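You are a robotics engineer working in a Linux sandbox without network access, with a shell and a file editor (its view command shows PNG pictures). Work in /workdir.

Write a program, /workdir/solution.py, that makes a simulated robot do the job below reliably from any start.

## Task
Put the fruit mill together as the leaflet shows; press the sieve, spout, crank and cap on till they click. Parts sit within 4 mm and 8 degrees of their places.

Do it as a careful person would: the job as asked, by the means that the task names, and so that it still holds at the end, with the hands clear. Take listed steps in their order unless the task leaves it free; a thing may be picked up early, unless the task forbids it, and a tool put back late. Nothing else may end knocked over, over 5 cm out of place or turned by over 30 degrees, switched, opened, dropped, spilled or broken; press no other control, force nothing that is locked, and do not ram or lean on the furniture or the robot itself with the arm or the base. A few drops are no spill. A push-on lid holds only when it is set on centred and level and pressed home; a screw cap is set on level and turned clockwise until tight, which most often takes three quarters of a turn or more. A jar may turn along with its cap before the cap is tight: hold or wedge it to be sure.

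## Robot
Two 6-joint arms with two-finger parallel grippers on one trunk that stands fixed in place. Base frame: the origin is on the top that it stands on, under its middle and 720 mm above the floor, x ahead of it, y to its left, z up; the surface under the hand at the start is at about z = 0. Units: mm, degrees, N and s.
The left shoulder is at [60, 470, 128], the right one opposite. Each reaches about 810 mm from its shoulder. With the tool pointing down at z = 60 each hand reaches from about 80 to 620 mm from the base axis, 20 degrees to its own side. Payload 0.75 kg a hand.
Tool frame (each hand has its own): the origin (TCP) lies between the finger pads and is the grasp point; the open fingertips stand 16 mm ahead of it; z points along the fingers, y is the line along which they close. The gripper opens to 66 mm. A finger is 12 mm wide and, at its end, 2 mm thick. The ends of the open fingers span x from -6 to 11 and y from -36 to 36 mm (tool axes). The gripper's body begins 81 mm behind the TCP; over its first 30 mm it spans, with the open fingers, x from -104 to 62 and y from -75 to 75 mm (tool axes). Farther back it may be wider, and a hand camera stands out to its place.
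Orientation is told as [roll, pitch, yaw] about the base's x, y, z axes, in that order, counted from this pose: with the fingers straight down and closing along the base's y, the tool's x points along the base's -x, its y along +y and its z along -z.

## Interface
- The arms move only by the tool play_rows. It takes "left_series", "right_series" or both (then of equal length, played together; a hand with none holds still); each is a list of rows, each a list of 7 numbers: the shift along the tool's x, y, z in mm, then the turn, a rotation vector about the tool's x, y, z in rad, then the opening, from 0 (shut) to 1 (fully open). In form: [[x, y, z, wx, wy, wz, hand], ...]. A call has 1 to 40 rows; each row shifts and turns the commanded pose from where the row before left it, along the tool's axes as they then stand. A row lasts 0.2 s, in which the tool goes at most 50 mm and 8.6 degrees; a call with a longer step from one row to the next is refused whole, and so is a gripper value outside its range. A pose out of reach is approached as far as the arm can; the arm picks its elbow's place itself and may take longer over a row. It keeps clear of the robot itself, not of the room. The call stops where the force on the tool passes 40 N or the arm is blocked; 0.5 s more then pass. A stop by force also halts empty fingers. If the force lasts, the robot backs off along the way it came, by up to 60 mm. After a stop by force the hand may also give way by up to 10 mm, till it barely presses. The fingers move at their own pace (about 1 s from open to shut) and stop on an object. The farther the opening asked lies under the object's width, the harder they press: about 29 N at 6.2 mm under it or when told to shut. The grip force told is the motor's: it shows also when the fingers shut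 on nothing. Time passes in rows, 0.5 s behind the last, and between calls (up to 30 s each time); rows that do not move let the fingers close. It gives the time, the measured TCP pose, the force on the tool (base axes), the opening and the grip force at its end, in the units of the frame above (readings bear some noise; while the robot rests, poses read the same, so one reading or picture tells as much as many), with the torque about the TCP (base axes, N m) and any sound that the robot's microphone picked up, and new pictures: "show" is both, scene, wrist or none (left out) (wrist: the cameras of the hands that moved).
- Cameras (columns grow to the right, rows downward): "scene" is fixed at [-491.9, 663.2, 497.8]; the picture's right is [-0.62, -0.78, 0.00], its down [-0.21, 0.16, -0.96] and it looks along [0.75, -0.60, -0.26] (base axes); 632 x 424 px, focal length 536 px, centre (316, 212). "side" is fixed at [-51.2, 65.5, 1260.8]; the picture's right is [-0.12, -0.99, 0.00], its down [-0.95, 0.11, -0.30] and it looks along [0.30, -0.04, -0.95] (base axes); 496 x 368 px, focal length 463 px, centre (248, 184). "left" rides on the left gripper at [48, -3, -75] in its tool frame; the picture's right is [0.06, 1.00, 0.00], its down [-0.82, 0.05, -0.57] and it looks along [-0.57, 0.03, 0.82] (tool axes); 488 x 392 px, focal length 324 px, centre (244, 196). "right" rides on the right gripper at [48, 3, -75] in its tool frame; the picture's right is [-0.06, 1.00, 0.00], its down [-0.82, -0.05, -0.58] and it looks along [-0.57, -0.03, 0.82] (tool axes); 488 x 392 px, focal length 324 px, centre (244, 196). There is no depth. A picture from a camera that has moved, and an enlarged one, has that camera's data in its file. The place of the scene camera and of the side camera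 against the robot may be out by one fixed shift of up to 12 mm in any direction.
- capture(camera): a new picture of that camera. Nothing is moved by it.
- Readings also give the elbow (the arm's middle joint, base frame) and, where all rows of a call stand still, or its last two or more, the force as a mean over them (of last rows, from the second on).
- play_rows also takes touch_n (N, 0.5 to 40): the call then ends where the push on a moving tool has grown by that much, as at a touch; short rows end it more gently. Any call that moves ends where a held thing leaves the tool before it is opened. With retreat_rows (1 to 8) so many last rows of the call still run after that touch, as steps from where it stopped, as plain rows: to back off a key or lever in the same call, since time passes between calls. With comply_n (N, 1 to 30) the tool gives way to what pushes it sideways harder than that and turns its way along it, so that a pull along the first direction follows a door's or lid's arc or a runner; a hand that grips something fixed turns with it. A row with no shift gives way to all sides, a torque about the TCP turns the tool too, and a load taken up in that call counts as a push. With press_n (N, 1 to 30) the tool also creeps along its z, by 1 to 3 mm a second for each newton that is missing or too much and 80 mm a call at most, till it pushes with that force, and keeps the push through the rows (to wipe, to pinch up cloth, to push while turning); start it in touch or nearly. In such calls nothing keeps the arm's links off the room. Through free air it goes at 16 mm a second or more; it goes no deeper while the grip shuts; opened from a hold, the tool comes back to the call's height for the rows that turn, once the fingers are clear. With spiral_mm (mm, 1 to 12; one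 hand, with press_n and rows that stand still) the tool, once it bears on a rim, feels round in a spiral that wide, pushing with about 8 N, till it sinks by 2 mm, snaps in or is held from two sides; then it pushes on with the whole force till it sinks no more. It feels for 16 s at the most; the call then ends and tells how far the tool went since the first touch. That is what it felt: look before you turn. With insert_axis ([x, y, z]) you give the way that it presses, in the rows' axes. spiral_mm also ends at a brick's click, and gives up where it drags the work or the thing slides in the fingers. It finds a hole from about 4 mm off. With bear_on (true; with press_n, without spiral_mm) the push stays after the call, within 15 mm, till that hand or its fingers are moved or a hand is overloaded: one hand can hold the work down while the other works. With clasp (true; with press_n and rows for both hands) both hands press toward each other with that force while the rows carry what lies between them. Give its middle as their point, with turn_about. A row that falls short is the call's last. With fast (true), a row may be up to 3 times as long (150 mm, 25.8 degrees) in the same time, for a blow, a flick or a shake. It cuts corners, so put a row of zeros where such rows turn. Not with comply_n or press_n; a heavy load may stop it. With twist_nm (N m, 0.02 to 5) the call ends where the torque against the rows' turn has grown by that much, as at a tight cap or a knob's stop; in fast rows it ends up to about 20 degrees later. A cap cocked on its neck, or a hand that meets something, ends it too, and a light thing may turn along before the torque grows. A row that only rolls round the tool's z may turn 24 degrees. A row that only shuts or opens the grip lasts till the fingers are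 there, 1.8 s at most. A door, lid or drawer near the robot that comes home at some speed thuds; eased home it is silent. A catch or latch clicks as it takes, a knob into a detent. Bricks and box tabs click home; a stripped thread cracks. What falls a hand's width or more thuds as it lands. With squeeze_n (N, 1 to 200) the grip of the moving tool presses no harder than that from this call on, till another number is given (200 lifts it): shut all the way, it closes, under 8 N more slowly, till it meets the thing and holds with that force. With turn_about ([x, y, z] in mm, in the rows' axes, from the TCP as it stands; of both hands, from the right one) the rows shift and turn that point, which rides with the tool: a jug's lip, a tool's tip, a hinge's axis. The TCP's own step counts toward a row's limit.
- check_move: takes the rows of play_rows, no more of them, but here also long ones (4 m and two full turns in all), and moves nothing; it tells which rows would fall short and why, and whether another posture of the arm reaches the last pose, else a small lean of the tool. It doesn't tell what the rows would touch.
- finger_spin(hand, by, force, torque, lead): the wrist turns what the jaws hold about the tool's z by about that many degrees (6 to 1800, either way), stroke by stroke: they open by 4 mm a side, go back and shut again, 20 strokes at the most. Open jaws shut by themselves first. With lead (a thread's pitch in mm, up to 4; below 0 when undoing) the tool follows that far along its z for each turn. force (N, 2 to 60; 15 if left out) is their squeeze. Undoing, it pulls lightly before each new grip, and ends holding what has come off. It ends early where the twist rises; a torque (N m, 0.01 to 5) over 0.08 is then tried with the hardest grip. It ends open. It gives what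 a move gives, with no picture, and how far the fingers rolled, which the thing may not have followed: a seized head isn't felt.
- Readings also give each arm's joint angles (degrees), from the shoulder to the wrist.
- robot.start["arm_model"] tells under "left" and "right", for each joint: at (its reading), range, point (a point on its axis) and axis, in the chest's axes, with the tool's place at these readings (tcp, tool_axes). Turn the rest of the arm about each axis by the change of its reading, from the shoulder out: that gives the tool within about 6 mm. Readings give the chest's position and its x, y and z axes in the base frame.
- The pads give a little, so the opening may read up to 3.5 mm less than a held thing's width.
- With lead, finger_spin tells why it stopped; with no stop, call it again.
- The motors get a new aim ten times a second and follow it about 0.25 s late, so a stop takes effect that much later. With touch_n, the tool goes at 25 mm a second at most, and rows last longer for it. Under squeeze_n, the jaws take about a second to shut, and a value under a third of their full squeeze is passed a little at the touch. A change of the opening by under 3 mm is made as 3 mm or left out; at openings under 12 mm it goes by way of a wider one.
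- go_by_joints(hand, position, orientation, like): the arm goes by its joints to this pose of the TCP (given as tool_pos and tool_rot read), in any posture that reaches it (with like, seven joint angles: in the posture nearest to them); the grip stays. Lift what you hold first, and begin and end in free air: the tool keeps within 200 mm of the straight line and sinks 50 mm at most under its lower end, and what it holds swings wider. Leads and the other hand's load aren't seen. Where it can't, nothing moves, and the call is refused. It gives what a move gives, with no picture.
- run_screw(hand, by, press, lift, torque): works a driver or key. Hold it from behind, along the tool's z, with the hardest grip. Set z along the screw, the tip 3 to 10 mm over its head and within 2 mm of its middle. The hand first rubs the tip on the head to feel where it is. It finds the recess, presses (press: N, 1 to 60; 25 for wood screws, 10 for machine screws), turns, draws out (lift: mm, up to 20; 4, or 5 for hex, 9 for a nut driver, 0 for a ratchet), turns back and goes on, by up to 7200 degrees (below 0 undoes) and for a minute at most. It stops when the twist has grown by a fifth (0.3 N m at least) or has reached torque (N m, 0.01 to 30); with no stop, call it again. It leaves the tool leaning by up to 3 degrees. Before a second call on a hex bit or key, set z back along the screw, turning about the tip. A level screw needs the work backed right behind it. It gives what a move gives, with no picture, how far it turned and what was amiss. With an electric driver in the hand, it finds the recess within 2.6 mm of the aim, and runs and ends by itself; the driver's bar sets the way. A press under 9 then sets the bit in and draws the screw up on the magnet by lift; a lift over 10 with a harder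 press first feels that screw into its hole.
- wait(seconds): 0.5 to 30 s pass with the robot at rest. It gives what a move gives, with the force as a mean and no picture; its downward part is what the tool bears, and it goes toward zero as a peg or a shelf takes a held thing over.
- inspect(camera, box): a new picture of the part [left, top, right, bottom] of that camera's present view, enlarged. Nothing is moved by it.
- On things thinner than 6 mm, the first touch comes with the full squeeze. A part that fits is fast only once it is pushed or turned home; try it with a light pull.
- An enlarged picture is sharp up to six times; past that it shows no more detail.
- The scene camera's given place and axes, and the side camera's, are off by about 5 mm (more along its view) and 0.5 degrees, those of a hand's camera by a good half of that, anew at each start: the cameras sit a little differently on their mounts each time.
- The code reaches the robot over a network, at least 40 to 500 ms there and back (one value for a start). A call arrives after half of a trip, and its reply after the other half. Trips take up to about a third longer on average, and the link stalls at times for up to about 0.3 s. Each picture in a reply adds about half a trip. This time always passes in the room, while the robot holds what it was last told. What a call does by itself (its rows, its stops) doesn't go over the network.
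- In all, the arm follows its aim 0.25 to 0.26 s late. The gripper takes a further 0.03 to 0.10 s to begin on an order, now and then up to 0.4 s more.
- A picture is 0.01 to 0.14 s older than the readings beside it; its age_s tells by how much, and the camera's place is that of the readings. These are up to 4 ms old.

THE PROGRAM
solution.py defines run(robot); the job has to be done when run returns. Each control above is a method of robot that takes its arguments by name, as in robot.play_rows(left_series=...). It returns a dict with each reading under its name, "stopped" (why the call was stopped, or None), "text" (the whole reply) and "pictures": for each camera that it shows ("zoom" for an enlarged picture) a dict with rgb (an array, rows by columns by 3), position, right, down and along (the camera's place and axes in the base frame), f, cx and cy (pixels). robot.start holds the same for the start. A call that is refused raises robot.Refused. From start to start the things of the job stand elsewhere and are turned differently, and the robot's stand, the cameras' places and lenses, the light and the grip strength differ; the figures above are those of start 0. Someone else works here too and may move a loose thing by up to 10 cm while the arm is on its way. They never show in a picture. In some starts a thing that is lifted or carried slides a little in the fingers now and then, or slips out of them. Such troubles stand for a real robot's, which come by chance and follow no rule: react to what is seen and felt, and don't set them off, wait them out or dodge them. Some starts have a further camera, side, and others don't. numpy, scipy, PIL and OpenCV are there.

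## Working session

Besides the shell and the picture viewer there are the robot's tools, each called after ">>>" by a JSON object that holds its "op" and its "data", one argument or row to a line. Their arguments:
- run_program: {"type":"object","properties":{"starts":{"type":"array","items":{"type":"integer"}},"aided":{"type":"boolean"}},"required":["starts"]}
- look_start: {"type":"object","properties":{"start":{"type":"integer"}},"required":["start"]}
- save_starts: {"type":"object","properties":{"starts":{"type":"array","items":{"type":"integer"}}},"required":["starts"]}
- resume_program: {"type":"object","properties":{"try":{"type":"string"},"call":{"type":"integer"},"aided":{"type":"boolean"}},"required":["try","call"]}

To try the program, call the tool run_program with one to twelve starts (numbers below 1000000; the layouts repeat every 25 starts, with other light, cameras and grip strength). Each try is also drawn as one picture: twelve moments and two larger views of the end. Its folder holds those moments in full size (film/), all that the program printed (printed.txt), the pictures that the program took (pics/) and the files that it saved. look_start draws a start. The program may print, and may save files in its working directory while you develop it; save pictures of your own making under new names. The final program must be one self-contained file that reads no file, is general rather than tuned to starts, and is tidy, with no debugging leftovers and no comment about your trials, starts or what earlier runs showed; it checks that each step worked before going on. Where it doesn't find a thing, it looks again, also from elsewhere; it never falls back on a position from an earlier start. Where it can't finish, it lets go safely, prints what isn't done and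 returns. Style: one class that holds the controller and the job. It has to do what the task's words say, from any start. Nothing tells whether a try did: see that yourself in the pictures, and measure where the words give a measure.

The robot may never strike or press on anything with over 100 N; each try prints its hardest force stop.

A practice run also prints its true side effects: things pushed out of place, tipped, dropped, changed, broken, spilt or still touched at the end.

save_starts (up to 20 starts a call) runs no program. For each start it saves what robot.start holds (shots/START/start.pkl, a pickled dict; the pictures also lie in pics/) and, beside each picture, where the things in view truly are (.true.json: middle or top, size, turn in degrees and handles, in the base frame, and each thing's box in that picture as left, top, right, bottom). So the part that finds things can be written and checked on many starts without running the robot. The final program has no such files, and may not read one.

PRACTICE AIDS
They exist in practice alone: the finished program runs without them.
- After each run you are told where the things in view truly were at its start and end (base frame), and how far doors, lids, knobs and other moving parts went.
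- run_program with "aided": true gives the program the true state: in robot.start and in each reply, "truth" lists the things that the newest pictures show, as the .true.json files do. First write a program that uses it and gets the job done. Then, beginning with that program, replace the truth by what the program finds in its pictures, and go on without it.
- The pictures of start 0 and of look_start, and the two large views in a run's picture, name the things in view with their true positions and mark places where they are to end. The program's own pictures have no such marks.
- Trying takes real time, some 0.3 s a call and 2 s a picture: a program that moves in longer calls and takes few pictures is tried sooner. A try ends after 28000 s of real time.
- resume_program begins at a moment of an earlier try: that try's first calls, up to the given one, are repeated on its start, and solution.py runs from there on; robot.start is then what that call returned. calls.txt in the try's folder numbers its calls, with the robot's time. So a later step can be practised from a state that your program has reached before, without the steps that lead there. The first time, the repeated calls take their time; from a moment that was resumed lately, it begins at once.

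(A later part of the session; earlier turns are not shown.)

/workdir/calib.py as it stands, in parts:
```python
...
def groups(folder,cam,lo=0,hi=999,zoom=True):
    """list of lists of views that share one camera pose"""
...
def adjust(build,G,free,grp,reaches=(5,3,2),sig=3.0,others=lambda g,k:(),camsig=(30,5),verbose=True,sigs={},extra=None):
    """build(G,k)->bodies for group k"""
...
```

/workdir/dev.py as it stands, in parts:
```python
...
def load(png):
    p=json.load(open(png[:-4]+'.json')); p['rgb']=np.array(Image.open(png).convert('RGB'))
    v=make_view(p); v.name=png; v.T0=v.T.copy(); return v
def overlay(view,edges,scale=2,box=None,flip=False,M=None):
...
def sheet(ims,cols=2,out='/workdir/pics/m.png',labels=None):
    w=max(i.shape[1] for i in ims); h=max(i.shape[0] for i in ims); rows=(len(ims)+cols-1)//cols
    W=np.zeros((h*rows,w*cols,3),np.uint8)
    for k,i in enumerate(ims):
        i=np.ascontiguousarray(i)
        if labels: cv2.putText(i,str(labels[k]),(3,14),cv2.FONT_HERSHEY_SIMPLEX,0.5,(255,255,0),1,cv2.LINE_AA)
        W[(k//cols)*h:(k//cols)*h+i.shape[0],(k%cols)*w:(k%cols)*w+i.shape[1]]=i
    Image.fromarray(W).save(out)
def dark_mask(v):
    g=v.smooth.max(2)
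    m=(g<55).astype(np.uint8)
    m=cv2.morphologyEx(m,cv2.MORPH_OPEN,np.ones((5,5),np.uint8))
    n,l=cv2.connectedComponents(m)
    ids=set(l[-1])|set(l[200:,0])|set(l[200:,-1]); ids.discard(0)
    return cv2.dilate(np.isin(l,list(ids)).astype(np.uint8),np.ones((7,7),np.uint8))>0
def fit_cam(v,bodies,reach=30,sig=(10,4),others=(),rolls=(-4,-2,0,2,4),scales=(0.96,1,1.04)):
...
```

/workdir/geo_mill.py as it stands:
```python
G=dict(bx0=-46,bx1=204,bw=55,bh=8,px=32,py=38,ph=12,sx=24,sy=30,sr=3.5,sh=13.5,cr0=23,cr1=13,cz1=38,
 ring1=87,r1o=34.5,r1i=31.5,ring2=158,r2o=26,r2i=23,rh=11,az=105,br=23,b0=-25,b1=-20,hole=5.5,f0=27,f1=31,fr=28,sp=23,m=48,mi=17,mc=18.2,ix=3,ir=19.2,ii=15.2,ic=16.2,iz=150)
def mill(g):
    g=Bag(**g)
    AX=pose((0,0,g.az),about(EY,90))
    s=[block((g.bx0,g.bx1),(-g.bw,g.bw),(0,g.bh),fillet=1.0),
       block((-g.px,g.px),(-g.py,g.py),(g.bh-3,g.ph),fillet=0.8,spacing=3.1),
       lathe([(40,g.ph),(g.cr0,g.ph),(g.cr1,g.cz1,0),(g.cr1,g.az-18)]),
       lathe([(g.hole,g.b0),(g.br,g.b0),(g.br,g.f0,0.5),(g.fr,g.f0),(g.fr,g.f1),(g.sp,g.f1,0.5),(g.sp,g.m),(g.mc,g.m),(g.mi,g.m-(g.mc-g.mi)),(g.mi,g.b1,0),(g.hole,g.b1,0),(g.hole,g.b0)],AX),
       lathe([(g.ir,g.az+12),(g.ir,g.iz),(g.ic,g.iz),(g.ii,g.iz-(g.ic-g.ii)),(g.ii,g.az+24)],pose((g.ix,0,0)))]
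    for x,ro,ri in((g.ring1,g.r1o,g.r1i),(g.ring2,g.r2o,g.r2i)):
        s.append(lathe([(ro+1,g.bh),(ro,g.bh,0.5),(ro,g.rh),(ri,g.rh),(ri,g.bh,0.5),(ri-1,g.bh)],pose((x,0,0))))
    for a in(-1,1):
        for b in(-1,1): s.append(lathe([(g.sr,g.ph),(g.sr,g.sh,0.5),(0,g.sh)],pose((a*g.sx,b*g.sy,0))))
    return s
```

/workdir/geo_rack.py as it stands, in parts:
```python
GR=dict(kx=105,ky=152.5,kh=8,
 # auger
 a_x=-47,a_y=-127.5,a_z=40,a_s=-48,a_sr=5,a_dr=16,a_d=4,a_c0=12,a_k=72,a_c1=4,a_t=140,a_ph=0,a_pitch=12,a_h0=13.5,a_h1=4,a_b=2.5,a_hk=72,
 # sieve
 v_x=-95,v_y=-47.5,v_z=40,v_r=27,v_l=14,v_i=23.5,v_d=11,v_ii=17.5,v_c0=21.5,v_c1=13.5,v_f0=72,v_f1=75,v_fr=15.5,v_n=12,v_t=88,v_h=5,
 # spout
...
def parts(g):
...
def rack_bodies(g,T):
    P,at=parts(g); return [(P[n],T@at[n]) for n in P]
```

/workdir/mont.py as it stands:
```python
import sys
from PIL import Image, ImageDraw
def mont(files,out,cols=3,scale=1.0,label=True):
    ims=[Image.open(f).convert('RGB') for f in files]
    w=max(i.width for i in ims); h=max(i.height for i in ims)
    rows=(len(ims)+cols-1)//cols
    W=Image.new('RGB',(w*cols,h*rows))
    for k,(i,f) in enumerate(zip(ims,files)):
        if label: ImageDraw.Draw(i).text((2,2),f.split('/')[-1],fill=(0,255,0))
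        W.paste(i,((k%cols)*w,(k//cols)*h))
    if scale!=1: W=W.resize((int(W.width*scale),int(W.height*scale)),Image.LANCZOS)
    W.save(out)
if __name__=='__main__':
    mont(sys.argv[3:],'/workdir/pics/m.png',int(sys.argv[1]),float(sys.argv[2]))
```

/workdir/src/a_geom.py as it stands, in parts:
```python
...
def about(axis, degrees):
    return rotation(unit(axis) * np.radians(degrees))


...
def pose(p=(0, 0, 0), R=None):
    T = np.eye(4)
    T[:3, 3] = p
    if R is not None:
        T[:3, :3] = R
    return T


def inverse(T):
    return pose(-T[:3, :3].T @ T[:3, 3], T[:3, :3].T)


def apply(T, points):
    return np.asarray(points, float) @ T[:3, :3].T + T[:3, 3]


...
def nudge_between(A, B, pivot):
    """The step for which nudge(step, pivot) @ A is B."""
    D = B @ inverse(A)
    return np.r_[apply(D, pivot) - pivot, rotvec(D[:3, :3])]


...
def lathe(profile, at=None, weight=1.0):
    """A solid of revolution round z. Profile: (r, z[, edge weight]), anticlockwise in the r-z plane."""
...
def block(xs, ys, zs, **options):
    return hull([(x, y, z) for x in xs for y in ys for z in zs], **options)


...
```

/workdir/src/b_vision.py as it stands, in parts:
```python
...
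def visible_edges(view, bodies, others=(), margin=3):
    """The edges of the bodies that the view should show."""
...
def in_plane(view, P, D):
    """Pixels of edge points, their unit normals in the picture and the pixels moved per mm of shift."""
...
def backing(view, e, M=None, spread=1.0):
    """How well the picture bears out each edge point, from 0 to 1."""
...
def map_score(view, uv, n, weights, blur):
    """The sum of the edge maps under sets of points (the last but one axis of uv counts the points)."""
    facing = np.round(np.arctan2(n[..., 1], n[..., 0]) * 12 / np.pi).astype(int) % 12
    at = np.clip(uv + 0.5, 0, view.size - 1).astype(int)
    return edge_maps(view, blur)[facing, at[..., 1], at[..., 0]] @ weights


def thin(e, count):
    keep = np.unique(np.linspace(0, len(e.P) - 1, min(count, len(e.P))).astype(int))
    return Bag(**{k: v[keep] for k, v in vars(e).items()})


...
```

```bash
cd /workdir; cat > t5.py <<'E'
exec(open('calib.py').read()); exec(open('geo_rack.py').read())
Tr=pose((355.57,1.61,0),about(EZ,-94.3))
B=rack_bodies(GR,Tr)
grp=[]
for cam in ('right','left'):
    for vs in groups('runs/007_start4',cam,95,400):
        v=vs[0]
        s,e=fit_cam(v,B,30,rolls=(-3,0,3))
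        if s>0.2 and len(e.P)>400: grp.append(vs)
# each zoom gets its own camera
g2=[]
for vs in grp:
    g2.append([vs[0]])
    for v in vs[1:]:
        v.T=vs[0].T@inverse(vs[0].T0)@v.T0; vs[0].name
        if np.abs(v.T0-vs[0].T0).max()<0.25: g2[-1].append(v)
        else: print('moved',v.name,np.abs(v.T0-vs[0].T0).max())
pickle.dump([[(v.name,v.T) for v in vs] for vs in g2],open('rack_cams.pkl','wb'))
free=[k for k in GR if k not in('kh','kx','ky','a_ph','a_pitch','a_h0','a_h1','a_b','a_hk','k_h1')]
G=adjust(lambda g,k:rack_bodies(g,Tr),GR,free,g2,(4,3,2))
pickle.dump((G,[[(v.name,v.T) for v in vs] for vs in g2]),open('rack_cal.pkl','wb'))
B=rack_bodies(G,Tr); ims=[]
for vs in g2:
    if os.path.basename(vs[0].name)[:3] in('168','264','285','302'): ims.append(overlay(vs[-1],visible_edges(vs[-1],B),2))
sheet(ims,2)
E
time python3 t5.py
```

```text
moved runs/007_start4/pics/129_zoom.png 0.30000000000001137
moved runs/007_start4/pics/164_zoom.png 0.30000000000000426
moved runs/007_start4/pics/182_zoom.png 0.5
moved runs/007_start4/pics/194_zoom.png 0.30000000000001137
moved runs/007_start4/pics/200_zoom.png 0.39999999999997726
moved runs/007_start4/pics/213_zoom.png 0.4000000000000057
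moved runs/007_start4/pics/227_zoom.png 0.4000000000000057
moved runs/007_start4/pics/277_zoom.png 0.29999999999999716
moved runs/007_start4/pics/293_zoom.png 0.30000000000001137
moved runs/007_start4/pics/304_zoom.png 0.4000000000000057
moved runs/007_start4/pics/315_zoom.png 0.30000000000001137
reach 4 support 0.43 max step 2.824553326627994
reach 3 support 0.404 max step 0.8375699593288437
reach 2 support 0.347 max step 1.0114945956014223
a_x=-46.17, a_y=-127.25, a_z=40.86, a_s=-48.76(±0.2), a_sr=4.95, a_dr=16.47, a_d=3.60, a_c0=12.63, a_k=73.91(±1.0), a_c1=5.08, a_t=138.76(±0.2), v_x=-95.34, v_y=-47.26, v_z=40.46, v_r=27.99, v_l=13.75, v_i=23.14, v_d=10.50, v_ii=17.63, v_c0=21.48, v_c1=13.10, v_f0=72.85, v_f1=76.00, v_fr=15.93, v_n=12.52, v_t=88.36, v_h=5.11, p_x=31.93, p_y=-47.28, p_z=40.55, p_r=15.65, p_k=21.94, p_t=36.06, p_tr=11.70, p_ti=9.18, p_i=13.17, s_x=-78.16, s_y=42.83, s_z=40.47, s_r=27.81, s_i=24.31, s_l=5.93, c_x=-26.18, c_y=27.83, c_z=40.30, c_r=11.77, c_i=6.48, c_l=12.13, q_x=-39.00, q_y=107.92, q_z=40.29, q_r=10.65, q_i=5.70, q_l=17.80, q_c=1.88, k_x=71.21, k_y=112.95, k_z=40.68, k_r=11.04, k_i=5.33, k_l=14.04, k_b0=1.00, k_b1=6.32, k_bw=6.85, k_bl=69.48(±0.2), k_hx=65.50, k_hr=10.79, k_h0=-48.28, k_hc=2.99
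real	0m28.151s
user	0m28.490s
sys	0m0.752s
```

View /workdir/pics/m.png

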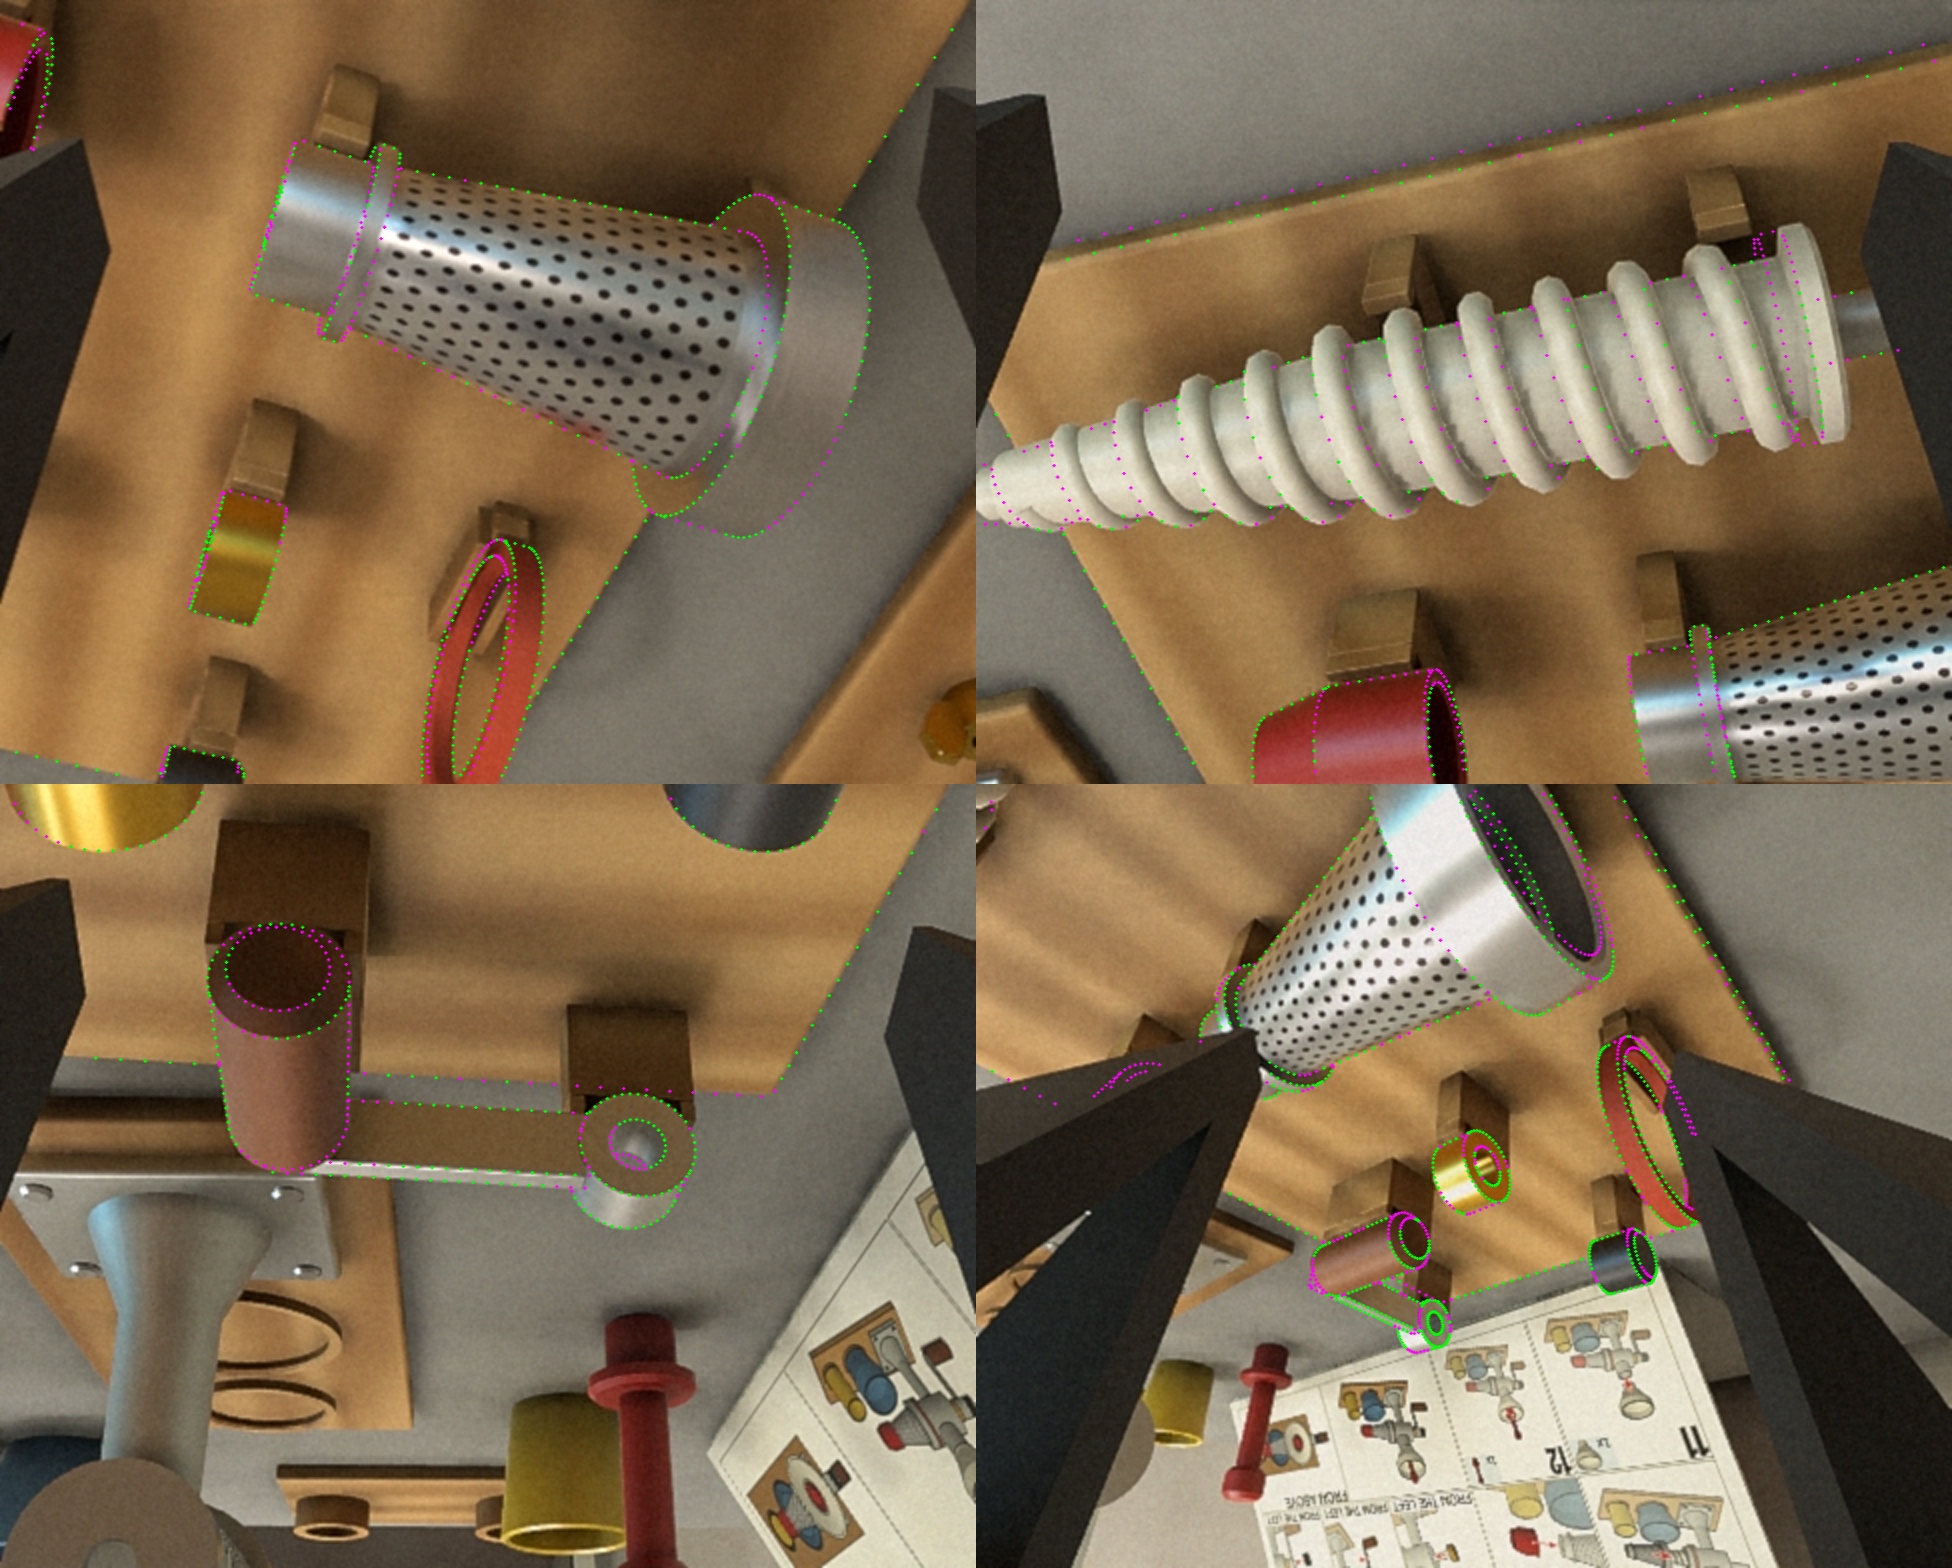

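```bash
cd /workdir; cat > geo_loose.py <<'E'
GL=dict(b_r0=30,b_r1=38,b_z1=22,b_r=42,b_h=48,b_i=39.5,b_i1=35.5,b_i0=28,b_f=3,
 u_r0=22.5,u_r=26,u_h=52,u_i=24,u_i0=20.5,u_f=3,
 h_r0=15.5,h_z0=16,h_r1=21,h_z1=20,h_r=46,h_z2=60,h_h=74,h_i=43,h_iz=60,h_i1=18,h_iz1=22,h_i0=13,
 w_r0=12,w_z0=20,w_r1=17.5,w_z1=24,w_r2=15,w_z2=26,w_s=8,w_z3=80,w_r=13,w_z4=83,w_z5=95,w_h=98,w_t=10,
 o_x=45,o_y=80,o_1=40,o_2=-40,o_1o=22,o_1i=17,o_2o=18,o_2i=13,o_h=22)
def loose(g):
    g=Bag(**g); P={}
    P['bowl']=[lathe([(0,0),(g.b_r0,0,0.5),(g.b_r1,g.b_z1,0),(g.b_r,g.b_h),(g.b_i,g.b_h),(g.b_i1,g.b_z1,0),(g.b_i0,g.b_f,0.5),(0,g.b_f)])]
    P['cup']=[lathe([(0,0),(g.u_r0,0,0.5),(g.u_r,g.u_h),(g.u_i,g.u_h),(g.u_i0,g.u_f,0.5),(0,g.u_f)])]
    P['hopper']=[lathe([(g.h_i0,0),(g.h_r0,0),(g.h_r0,g.h_z0,0.5),(g.h_r1,g.h_z0),(g.h_r1,g.h_z1,0.3),(g.h_r,g.h_z2,0.5),(g.h_r,g.h_h),(g.h_i,g.h_h),(g.h_i,g.h_iz,0.4),(g.h_i1,g.h_iz1,0.3),(g.h_i0,g.h_iz1),(g.h_i0,0)])]
    P['pusher']=[lathe([(0,0),(g.w_r0,0),(g.w_r0,g.w_z0,0.3),(g.w_r1,g.w_z0),(g.w_r1,g.w_z1,0.5),(g.w_r2,g.w_z2,0.5),(g.w_s,g.w_z2,0.3),(g.w_s,g.w_z3,0.3),(g.w_r,g.w_z4,0.5),(g.w_r,g.w_z5,0.5),(g.w_t,g.w_h,0.5),(0,g.w_h)])]
    P['holder']=[block((-g.o_x,g.o_x),(-g.o_y,g.o_y),(0,8),fillet=1.0)]+[lathe([(ro+1,8),(ro,8,0.5),(ro,g.o_h),(ri,g.o_h),(ri,8,0.5),(ri-1,8)],pose((0,y,0))) for y,ro,ri in((g.o_1,g.o_1o,g.o_1i),(g.o_2,g.o_2o,g.o_2i))]
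    return P
E
cat > t6.py <<'E'
exec(open('calib.py').read()); exec(open('geo_rack.py').read()); exec(open('geo_mill.py').read()); exec(open('geo_loose.py').read())
GR,cams=pickle.load(open('rack_cal.pkl','rb')); GM=pickle.load(open('mill_cal.pkl','rb'))[0]
GM.update(r2o=28,r2i=24.5,ring2=162,ii=15.8,b1=-23.2)
Tr=pose((355.57,1.61,0),about(EZ,-94.3))
# helix phase
vs=[]
for c in cams:
    for n,T in c:
        if os.path.basename(n)[:3] in('264','266','257','259','138','140','252','254'): v=load(n); v.T=T; v.mask=dark_mask(v); vs.append(v)
for hand in(1,-1):
    for pitch in (11.5,12,12.5):
        r=[]
        for ph in range(12):
            g=dict(GR,a_ph=ph,a_pitch=hand*pitch,a_b=3); P,at=parts(g); b=[(P['auger'],Tr@at['auger'])]
            r.append(np.mean([backing(v,visible_edges(v,b),None,1.5).mean() for v in vs]))
        print(hand,pitch,np.array(r))
# mill pose in start 4 from the side camera
v=load('runs/007_start4/pics/000_side.png'); S=mill(GM)
best=[]
for x in range(330,380,6):
  for y in range(-210,-160,6):
    for yaw in(-96,-93,-90,-87,-84):
        T=pose((x,y,0),about(EZ,yaw)); e=thin(visible_edges(v,[(S,T)]),300) if not best else e0
        if not best: e0=e; T0=T
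        M=T@inverse(T0); uv,n,_=in_plane(v,apply(M,e.P),e.D@M[:3,:3].T); best.append((map_score(v,uv,n,e.W,1),x,y,yaw))
print(sorted(best)[-3:])
E
python3 t6.py;  python3 mont.py 4 1 $(ls runs/007_start4/pics/*_zoom.png | sed -n '1,2p;4,5p;7,8p;10,11p')
```

```text
1 11.5 [0.25 0.26 0.25 0.23 0.2  0.19 0.2  0.19 0.2  0.2  0.21 0.24]
1 12 [0.29 0.24 0.2  0.18 0.18 0.2  0.18 0.21 0.19 0.19 0.22 0.32]
1 12.5 [0.21 0.19 0.19 0.19 0.2  0.19 0.19 0.19 0.21 0.26 0.29 0.28]
-1 11.5 [0.21 0.23 0.23 0.23 0.22 0.2  0.19 0.19 0.19 0.19 0.2  0.21]
-1 12 [0.24 0.23 0.22 0.21 0.2  0.19 0.18 0.18 0.18 0.19 0.22 0.24]
-1 12.5 [0.23 0.22 0.2  0.18 0.18 0.18 0.18 0.19 0.21 0.23 0.24 0.24]
[(np.float64(71.2977592498064), 348, -186, -87), (np.float64(71.94923863187432), 354, -186, -90), (np.float64(73.42393653653562), 348, -186, -90)]
```

View /workdir/pics/m.png

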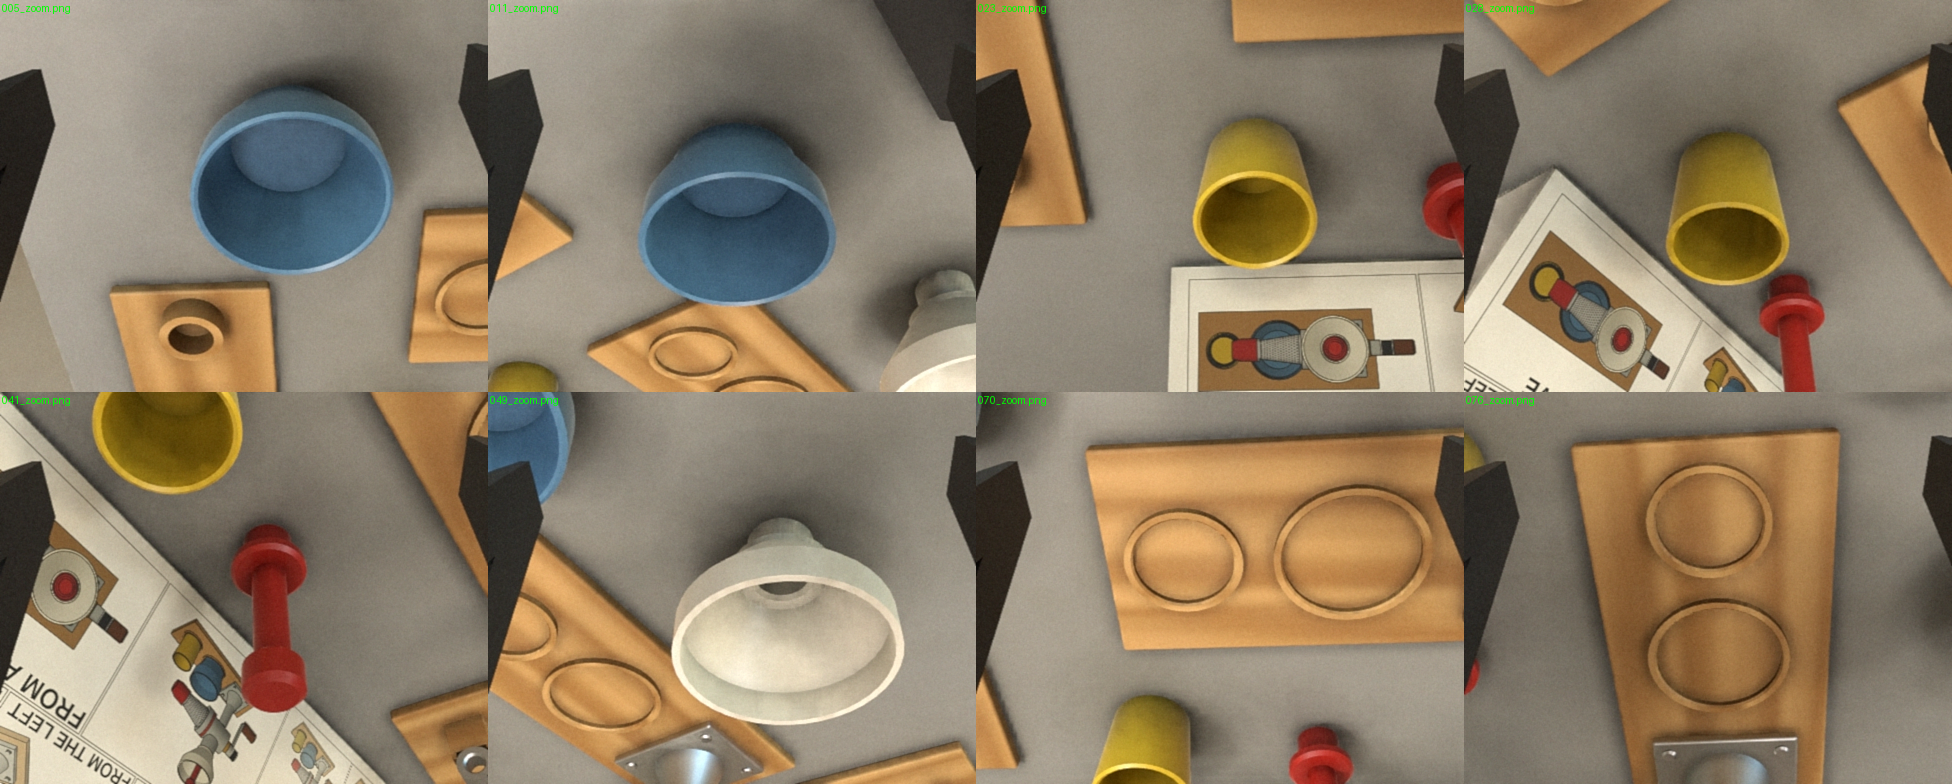

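```bash
cd /workdir; cat > geo_all.py <<'E'
exec(open('geo_rack.py').read()); exec(open('geo_mill.py').read()); exec(open('geo_loose.py').read())
CR=dict(a1=(-40,-30,-127.5,14,30),a2=(12,22,-127.5,14,30),v1=(-93,-83,-47.5,20,20),v2=(-18,-9,-47.5,12,33),p=(34,52,-47.5,14,31),c=(-25,-15,27.5,12,34),q=(-34,-24,107.5,11,34),k1=(73,83,112.3,11,34),k2=(28,66,47.3,11,34),s=(-80,-70,42.5,18,17))
def cradles(g):
    return [block((g[f'cr_{n}_0'],g[f'cr_{n}_1']),(g[f'cr_{n}_2']-g[f'cr_{n}_3'],g[f'cr_{n}_2']+g[f'cr_{n}_3']),(5,g[f'cr_{n}_4']),weight=0.5,spacing=3.3) for n in CR]
_loose=loose
def loose(g):
    P=_loose(g); g=Bag(**g)
    P['bowl']=[lathe([(0,0),(g.b_r0,0,0.5),(g.b_r2,g.b_z2,0),(g.b_r1,g.b_z1,0),(g.b_r,g.b_h),(g.b_i,g.b_h),(g.b_r1-2.5,g.b_z1,0),(g.b_i0,g.b_z2,0),(g.b_i0,g.b_f,0.5),(0,g.b_f)])]
    return P
def scene(g,k):
    if k==2: return [(mill(g),pose((354,-180,0),about(EZ,-91)))]
    Tr=pose((355.57,1.61,0),about(EZ,-94.3))
    P,at=parts(g); P['rack']+=cradles(g)
    B=[(P[n],Tr@at[n]) for n in P]
    B.append((mill(g),pose((g['mx'],g['my'],0),about(EZ,g['myaw']))))
    L=loose(g)
    for n in('bowl','cup','hopper','pusher'): B.append((L[n],pose((g[n+'x'],g[n+'y'],0))))
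    B.append((L['holder'],pose((g['holderx'],g['holdery'],0),about(EZ,-90))))
    return B
E
cat > t7.py <<'E'
exec(open('calib.py').read()); exec(open('geo_all.py').read())
G,cams=pickle.load(open('rack_cal.pkl','rb')); GM,mcams=pickle.load(open('mill_cal.pkl','rb'))
GM.update(r2o=28.5,r2i=25,ring2=168,ii=15.8,b1=-23.2,bx1=204)
G.update(GM); G.update(GL); G.update(a_ph=11.3,a_b=3,b_r2=31,b_z2=10,b_r1=40,b_z1=32,mx=350,my=-185,myaw=-90,bowlx=256,bowly=-447,cupx=472,cupy=-374,hopperx=206,hoppery=-304,pusherx=490,pushery=-277,holderx=425,holdery=-505)
for n,v in CR.items():
    for i in range(5): G[f'cr_{n}_{i}']=v[i]
B=scene(G,4)
grp=[]
for cam in ('right','left'):
    for vs in groups('runs/007_start4',cam,1,400):
        v=vs[0]
        s,e=fit_cam(v,B,30,rolls=(-3,0,3))
        d=nudge_between(v.T0,v.T,v.T0[:3,3])
        if int(v.name.split('/')[-1][:3])<125 or int(v.name.split('/')[-1][:3])>325: print(v.name[-13:],round(s,2),len(e.P),d[:3],np.degrees(d[3:]))
        if s>0.18 and len(e.P)>400:
            grp.append([v]+[z for z in vs[1:] if np.abs(z.T0-v.T0).max()<0.25])
for vs in grp: vs[0].scene=4
for vs,T in zip(groups('runs/006_start2','right',0,47,False),mcams): vs[0].T=T; vs[0].scene=2; grp.append(vs)
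pickle.dump((G,[[(v.name,vs[0].T,vs[0].scene) for v in vs] for vs in grp]),open('all_cal.pkl','wb'))
ims=[overlay(vs[-1],visible_edges(Bag(**{**vars(vs[-1]),'T':vs[0].T}),B),1) for vs in grp[:0]]
for vs in grp:
    for v in vs: v.T=vs[0].T
sheet([overlay(vs[-1],visible_edges(vs[-1],B),1.3) for vs in grp if os.path.basename(vs[0].name)[:3] in('003','009','039','047','068','074','168','264','302')],3)
E
time python3 t7.py
```

```text
003_right.png 0.29 1935 [-0.7  -0.25  2.32] [-2.28 -0.78 -0.69]
009_right.png 0.24 3793 [-2.52  0.95  0.65] [-1.16  1.76 -0.31]
015_right.png 0.23 1346 [ 4.5  -6.65  6.32] [-1.09  0.52 -0.46]
020_right.png 0.19 1262 [  1.04 -10.06  -1.8 ] [-1.34 -0.63  2.21]
026_right.png 0.28 1812 [-0.87  0.03  3.01] [-1.82  0.43 -0.18]
033_right.png 0.21 1469 [ 3.41 -9.14  3.4 ] [-1.42  0.49  2.76]
039_right.png 0.25 1641 [-6.44 -4.48 11.1 ] [-2.34 -0.4  -0.71]
047_right.png 0.26 3607 [ 4.26 -3.72  1.44] [-1.34  0.44 -0.77]
053_right.png 0.21 1824 [ 4.43  3.17 -4.05] [-2.75 -0.59  0.07]
058_right.png 0.17 2768 [ 1.26 -2.5  -0.63] [-1.47 -1.24 -0.92]
063_right.png 0.16 2936 [-6.66 -2.01  0.18] [-1.69 -1.55  0.2 ]
068_right.png 0.2 2163 [ 0.09  3.98 -2.82] [-2.58 -1.54 -0.11]
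074_right.png 0.19 2550 [-4.11 -2.17  2.3 ] [-2.   -0.67 -0.11]
080_right.png 0.2 3182 [ 0.55 -1.61  3.02] [ 0.18 -1.59 -0.99]
084_right.png 0.23 2934 [-1.05 -8.41 10.68] [-0.25 -0.75 -1.18]
089_right.png 0.24 3209 [ 0.94 -0.95  2.06] [-1.02 -1.15 -0.87]
094_right.png 0.21 2834 [-2.92 -5.22 -1.89] [-0.78 -0.43 -0.79]
098_right.png 0.18 1259 [-6.05 -7.34  2.19] [-1.54 -1.47 -0.09]
104_right.png 0.24 1148 [-5.22 -8.87  2.99] [-1.05 -1.04  0.33]
109_right.png 0.27 804 [0.03 0.67 1.8 ] [-0.85 -1.41 -0.14]
115_right.png 0.36 1249 [0.35 4.31 4.4 ] [-1.18 -1.47 -0.87]
121_right.png 0 27 [-0.  0.  0.] [0. 0. 0.]
/331_left.png 0.21 2493 [-9.17 10.99  7.72] [-3.38 -0.3  -1.91]
/336_left.png 0.24 2420 [-7.82  9.44  5.56] [-3.1  -1.81  0.43]
/342_left.png 0.19 2501 [-12.24   8.99   9.4 ] [-2.03 -0.05 -1.69]
/347_left.png 0.26 2315 [-3.73 -0.48  6.52] [-4.09 -1.12 -2.21]
/352_left.png 0.2 4086 [0.62 4.38 8.26] [-2.93  2.23 -3.86]
/356_left.png 0.25 4430 [2.34 4.48 3.9 ] [-3.2   1.16 -4.13]
/361_left.png 0.26 4333 [-1.69  3.56  5.09] [-2.88  0.1  -2.33]
real	0m15.386s
user	0m16.378s
sys	0m1.068s
```

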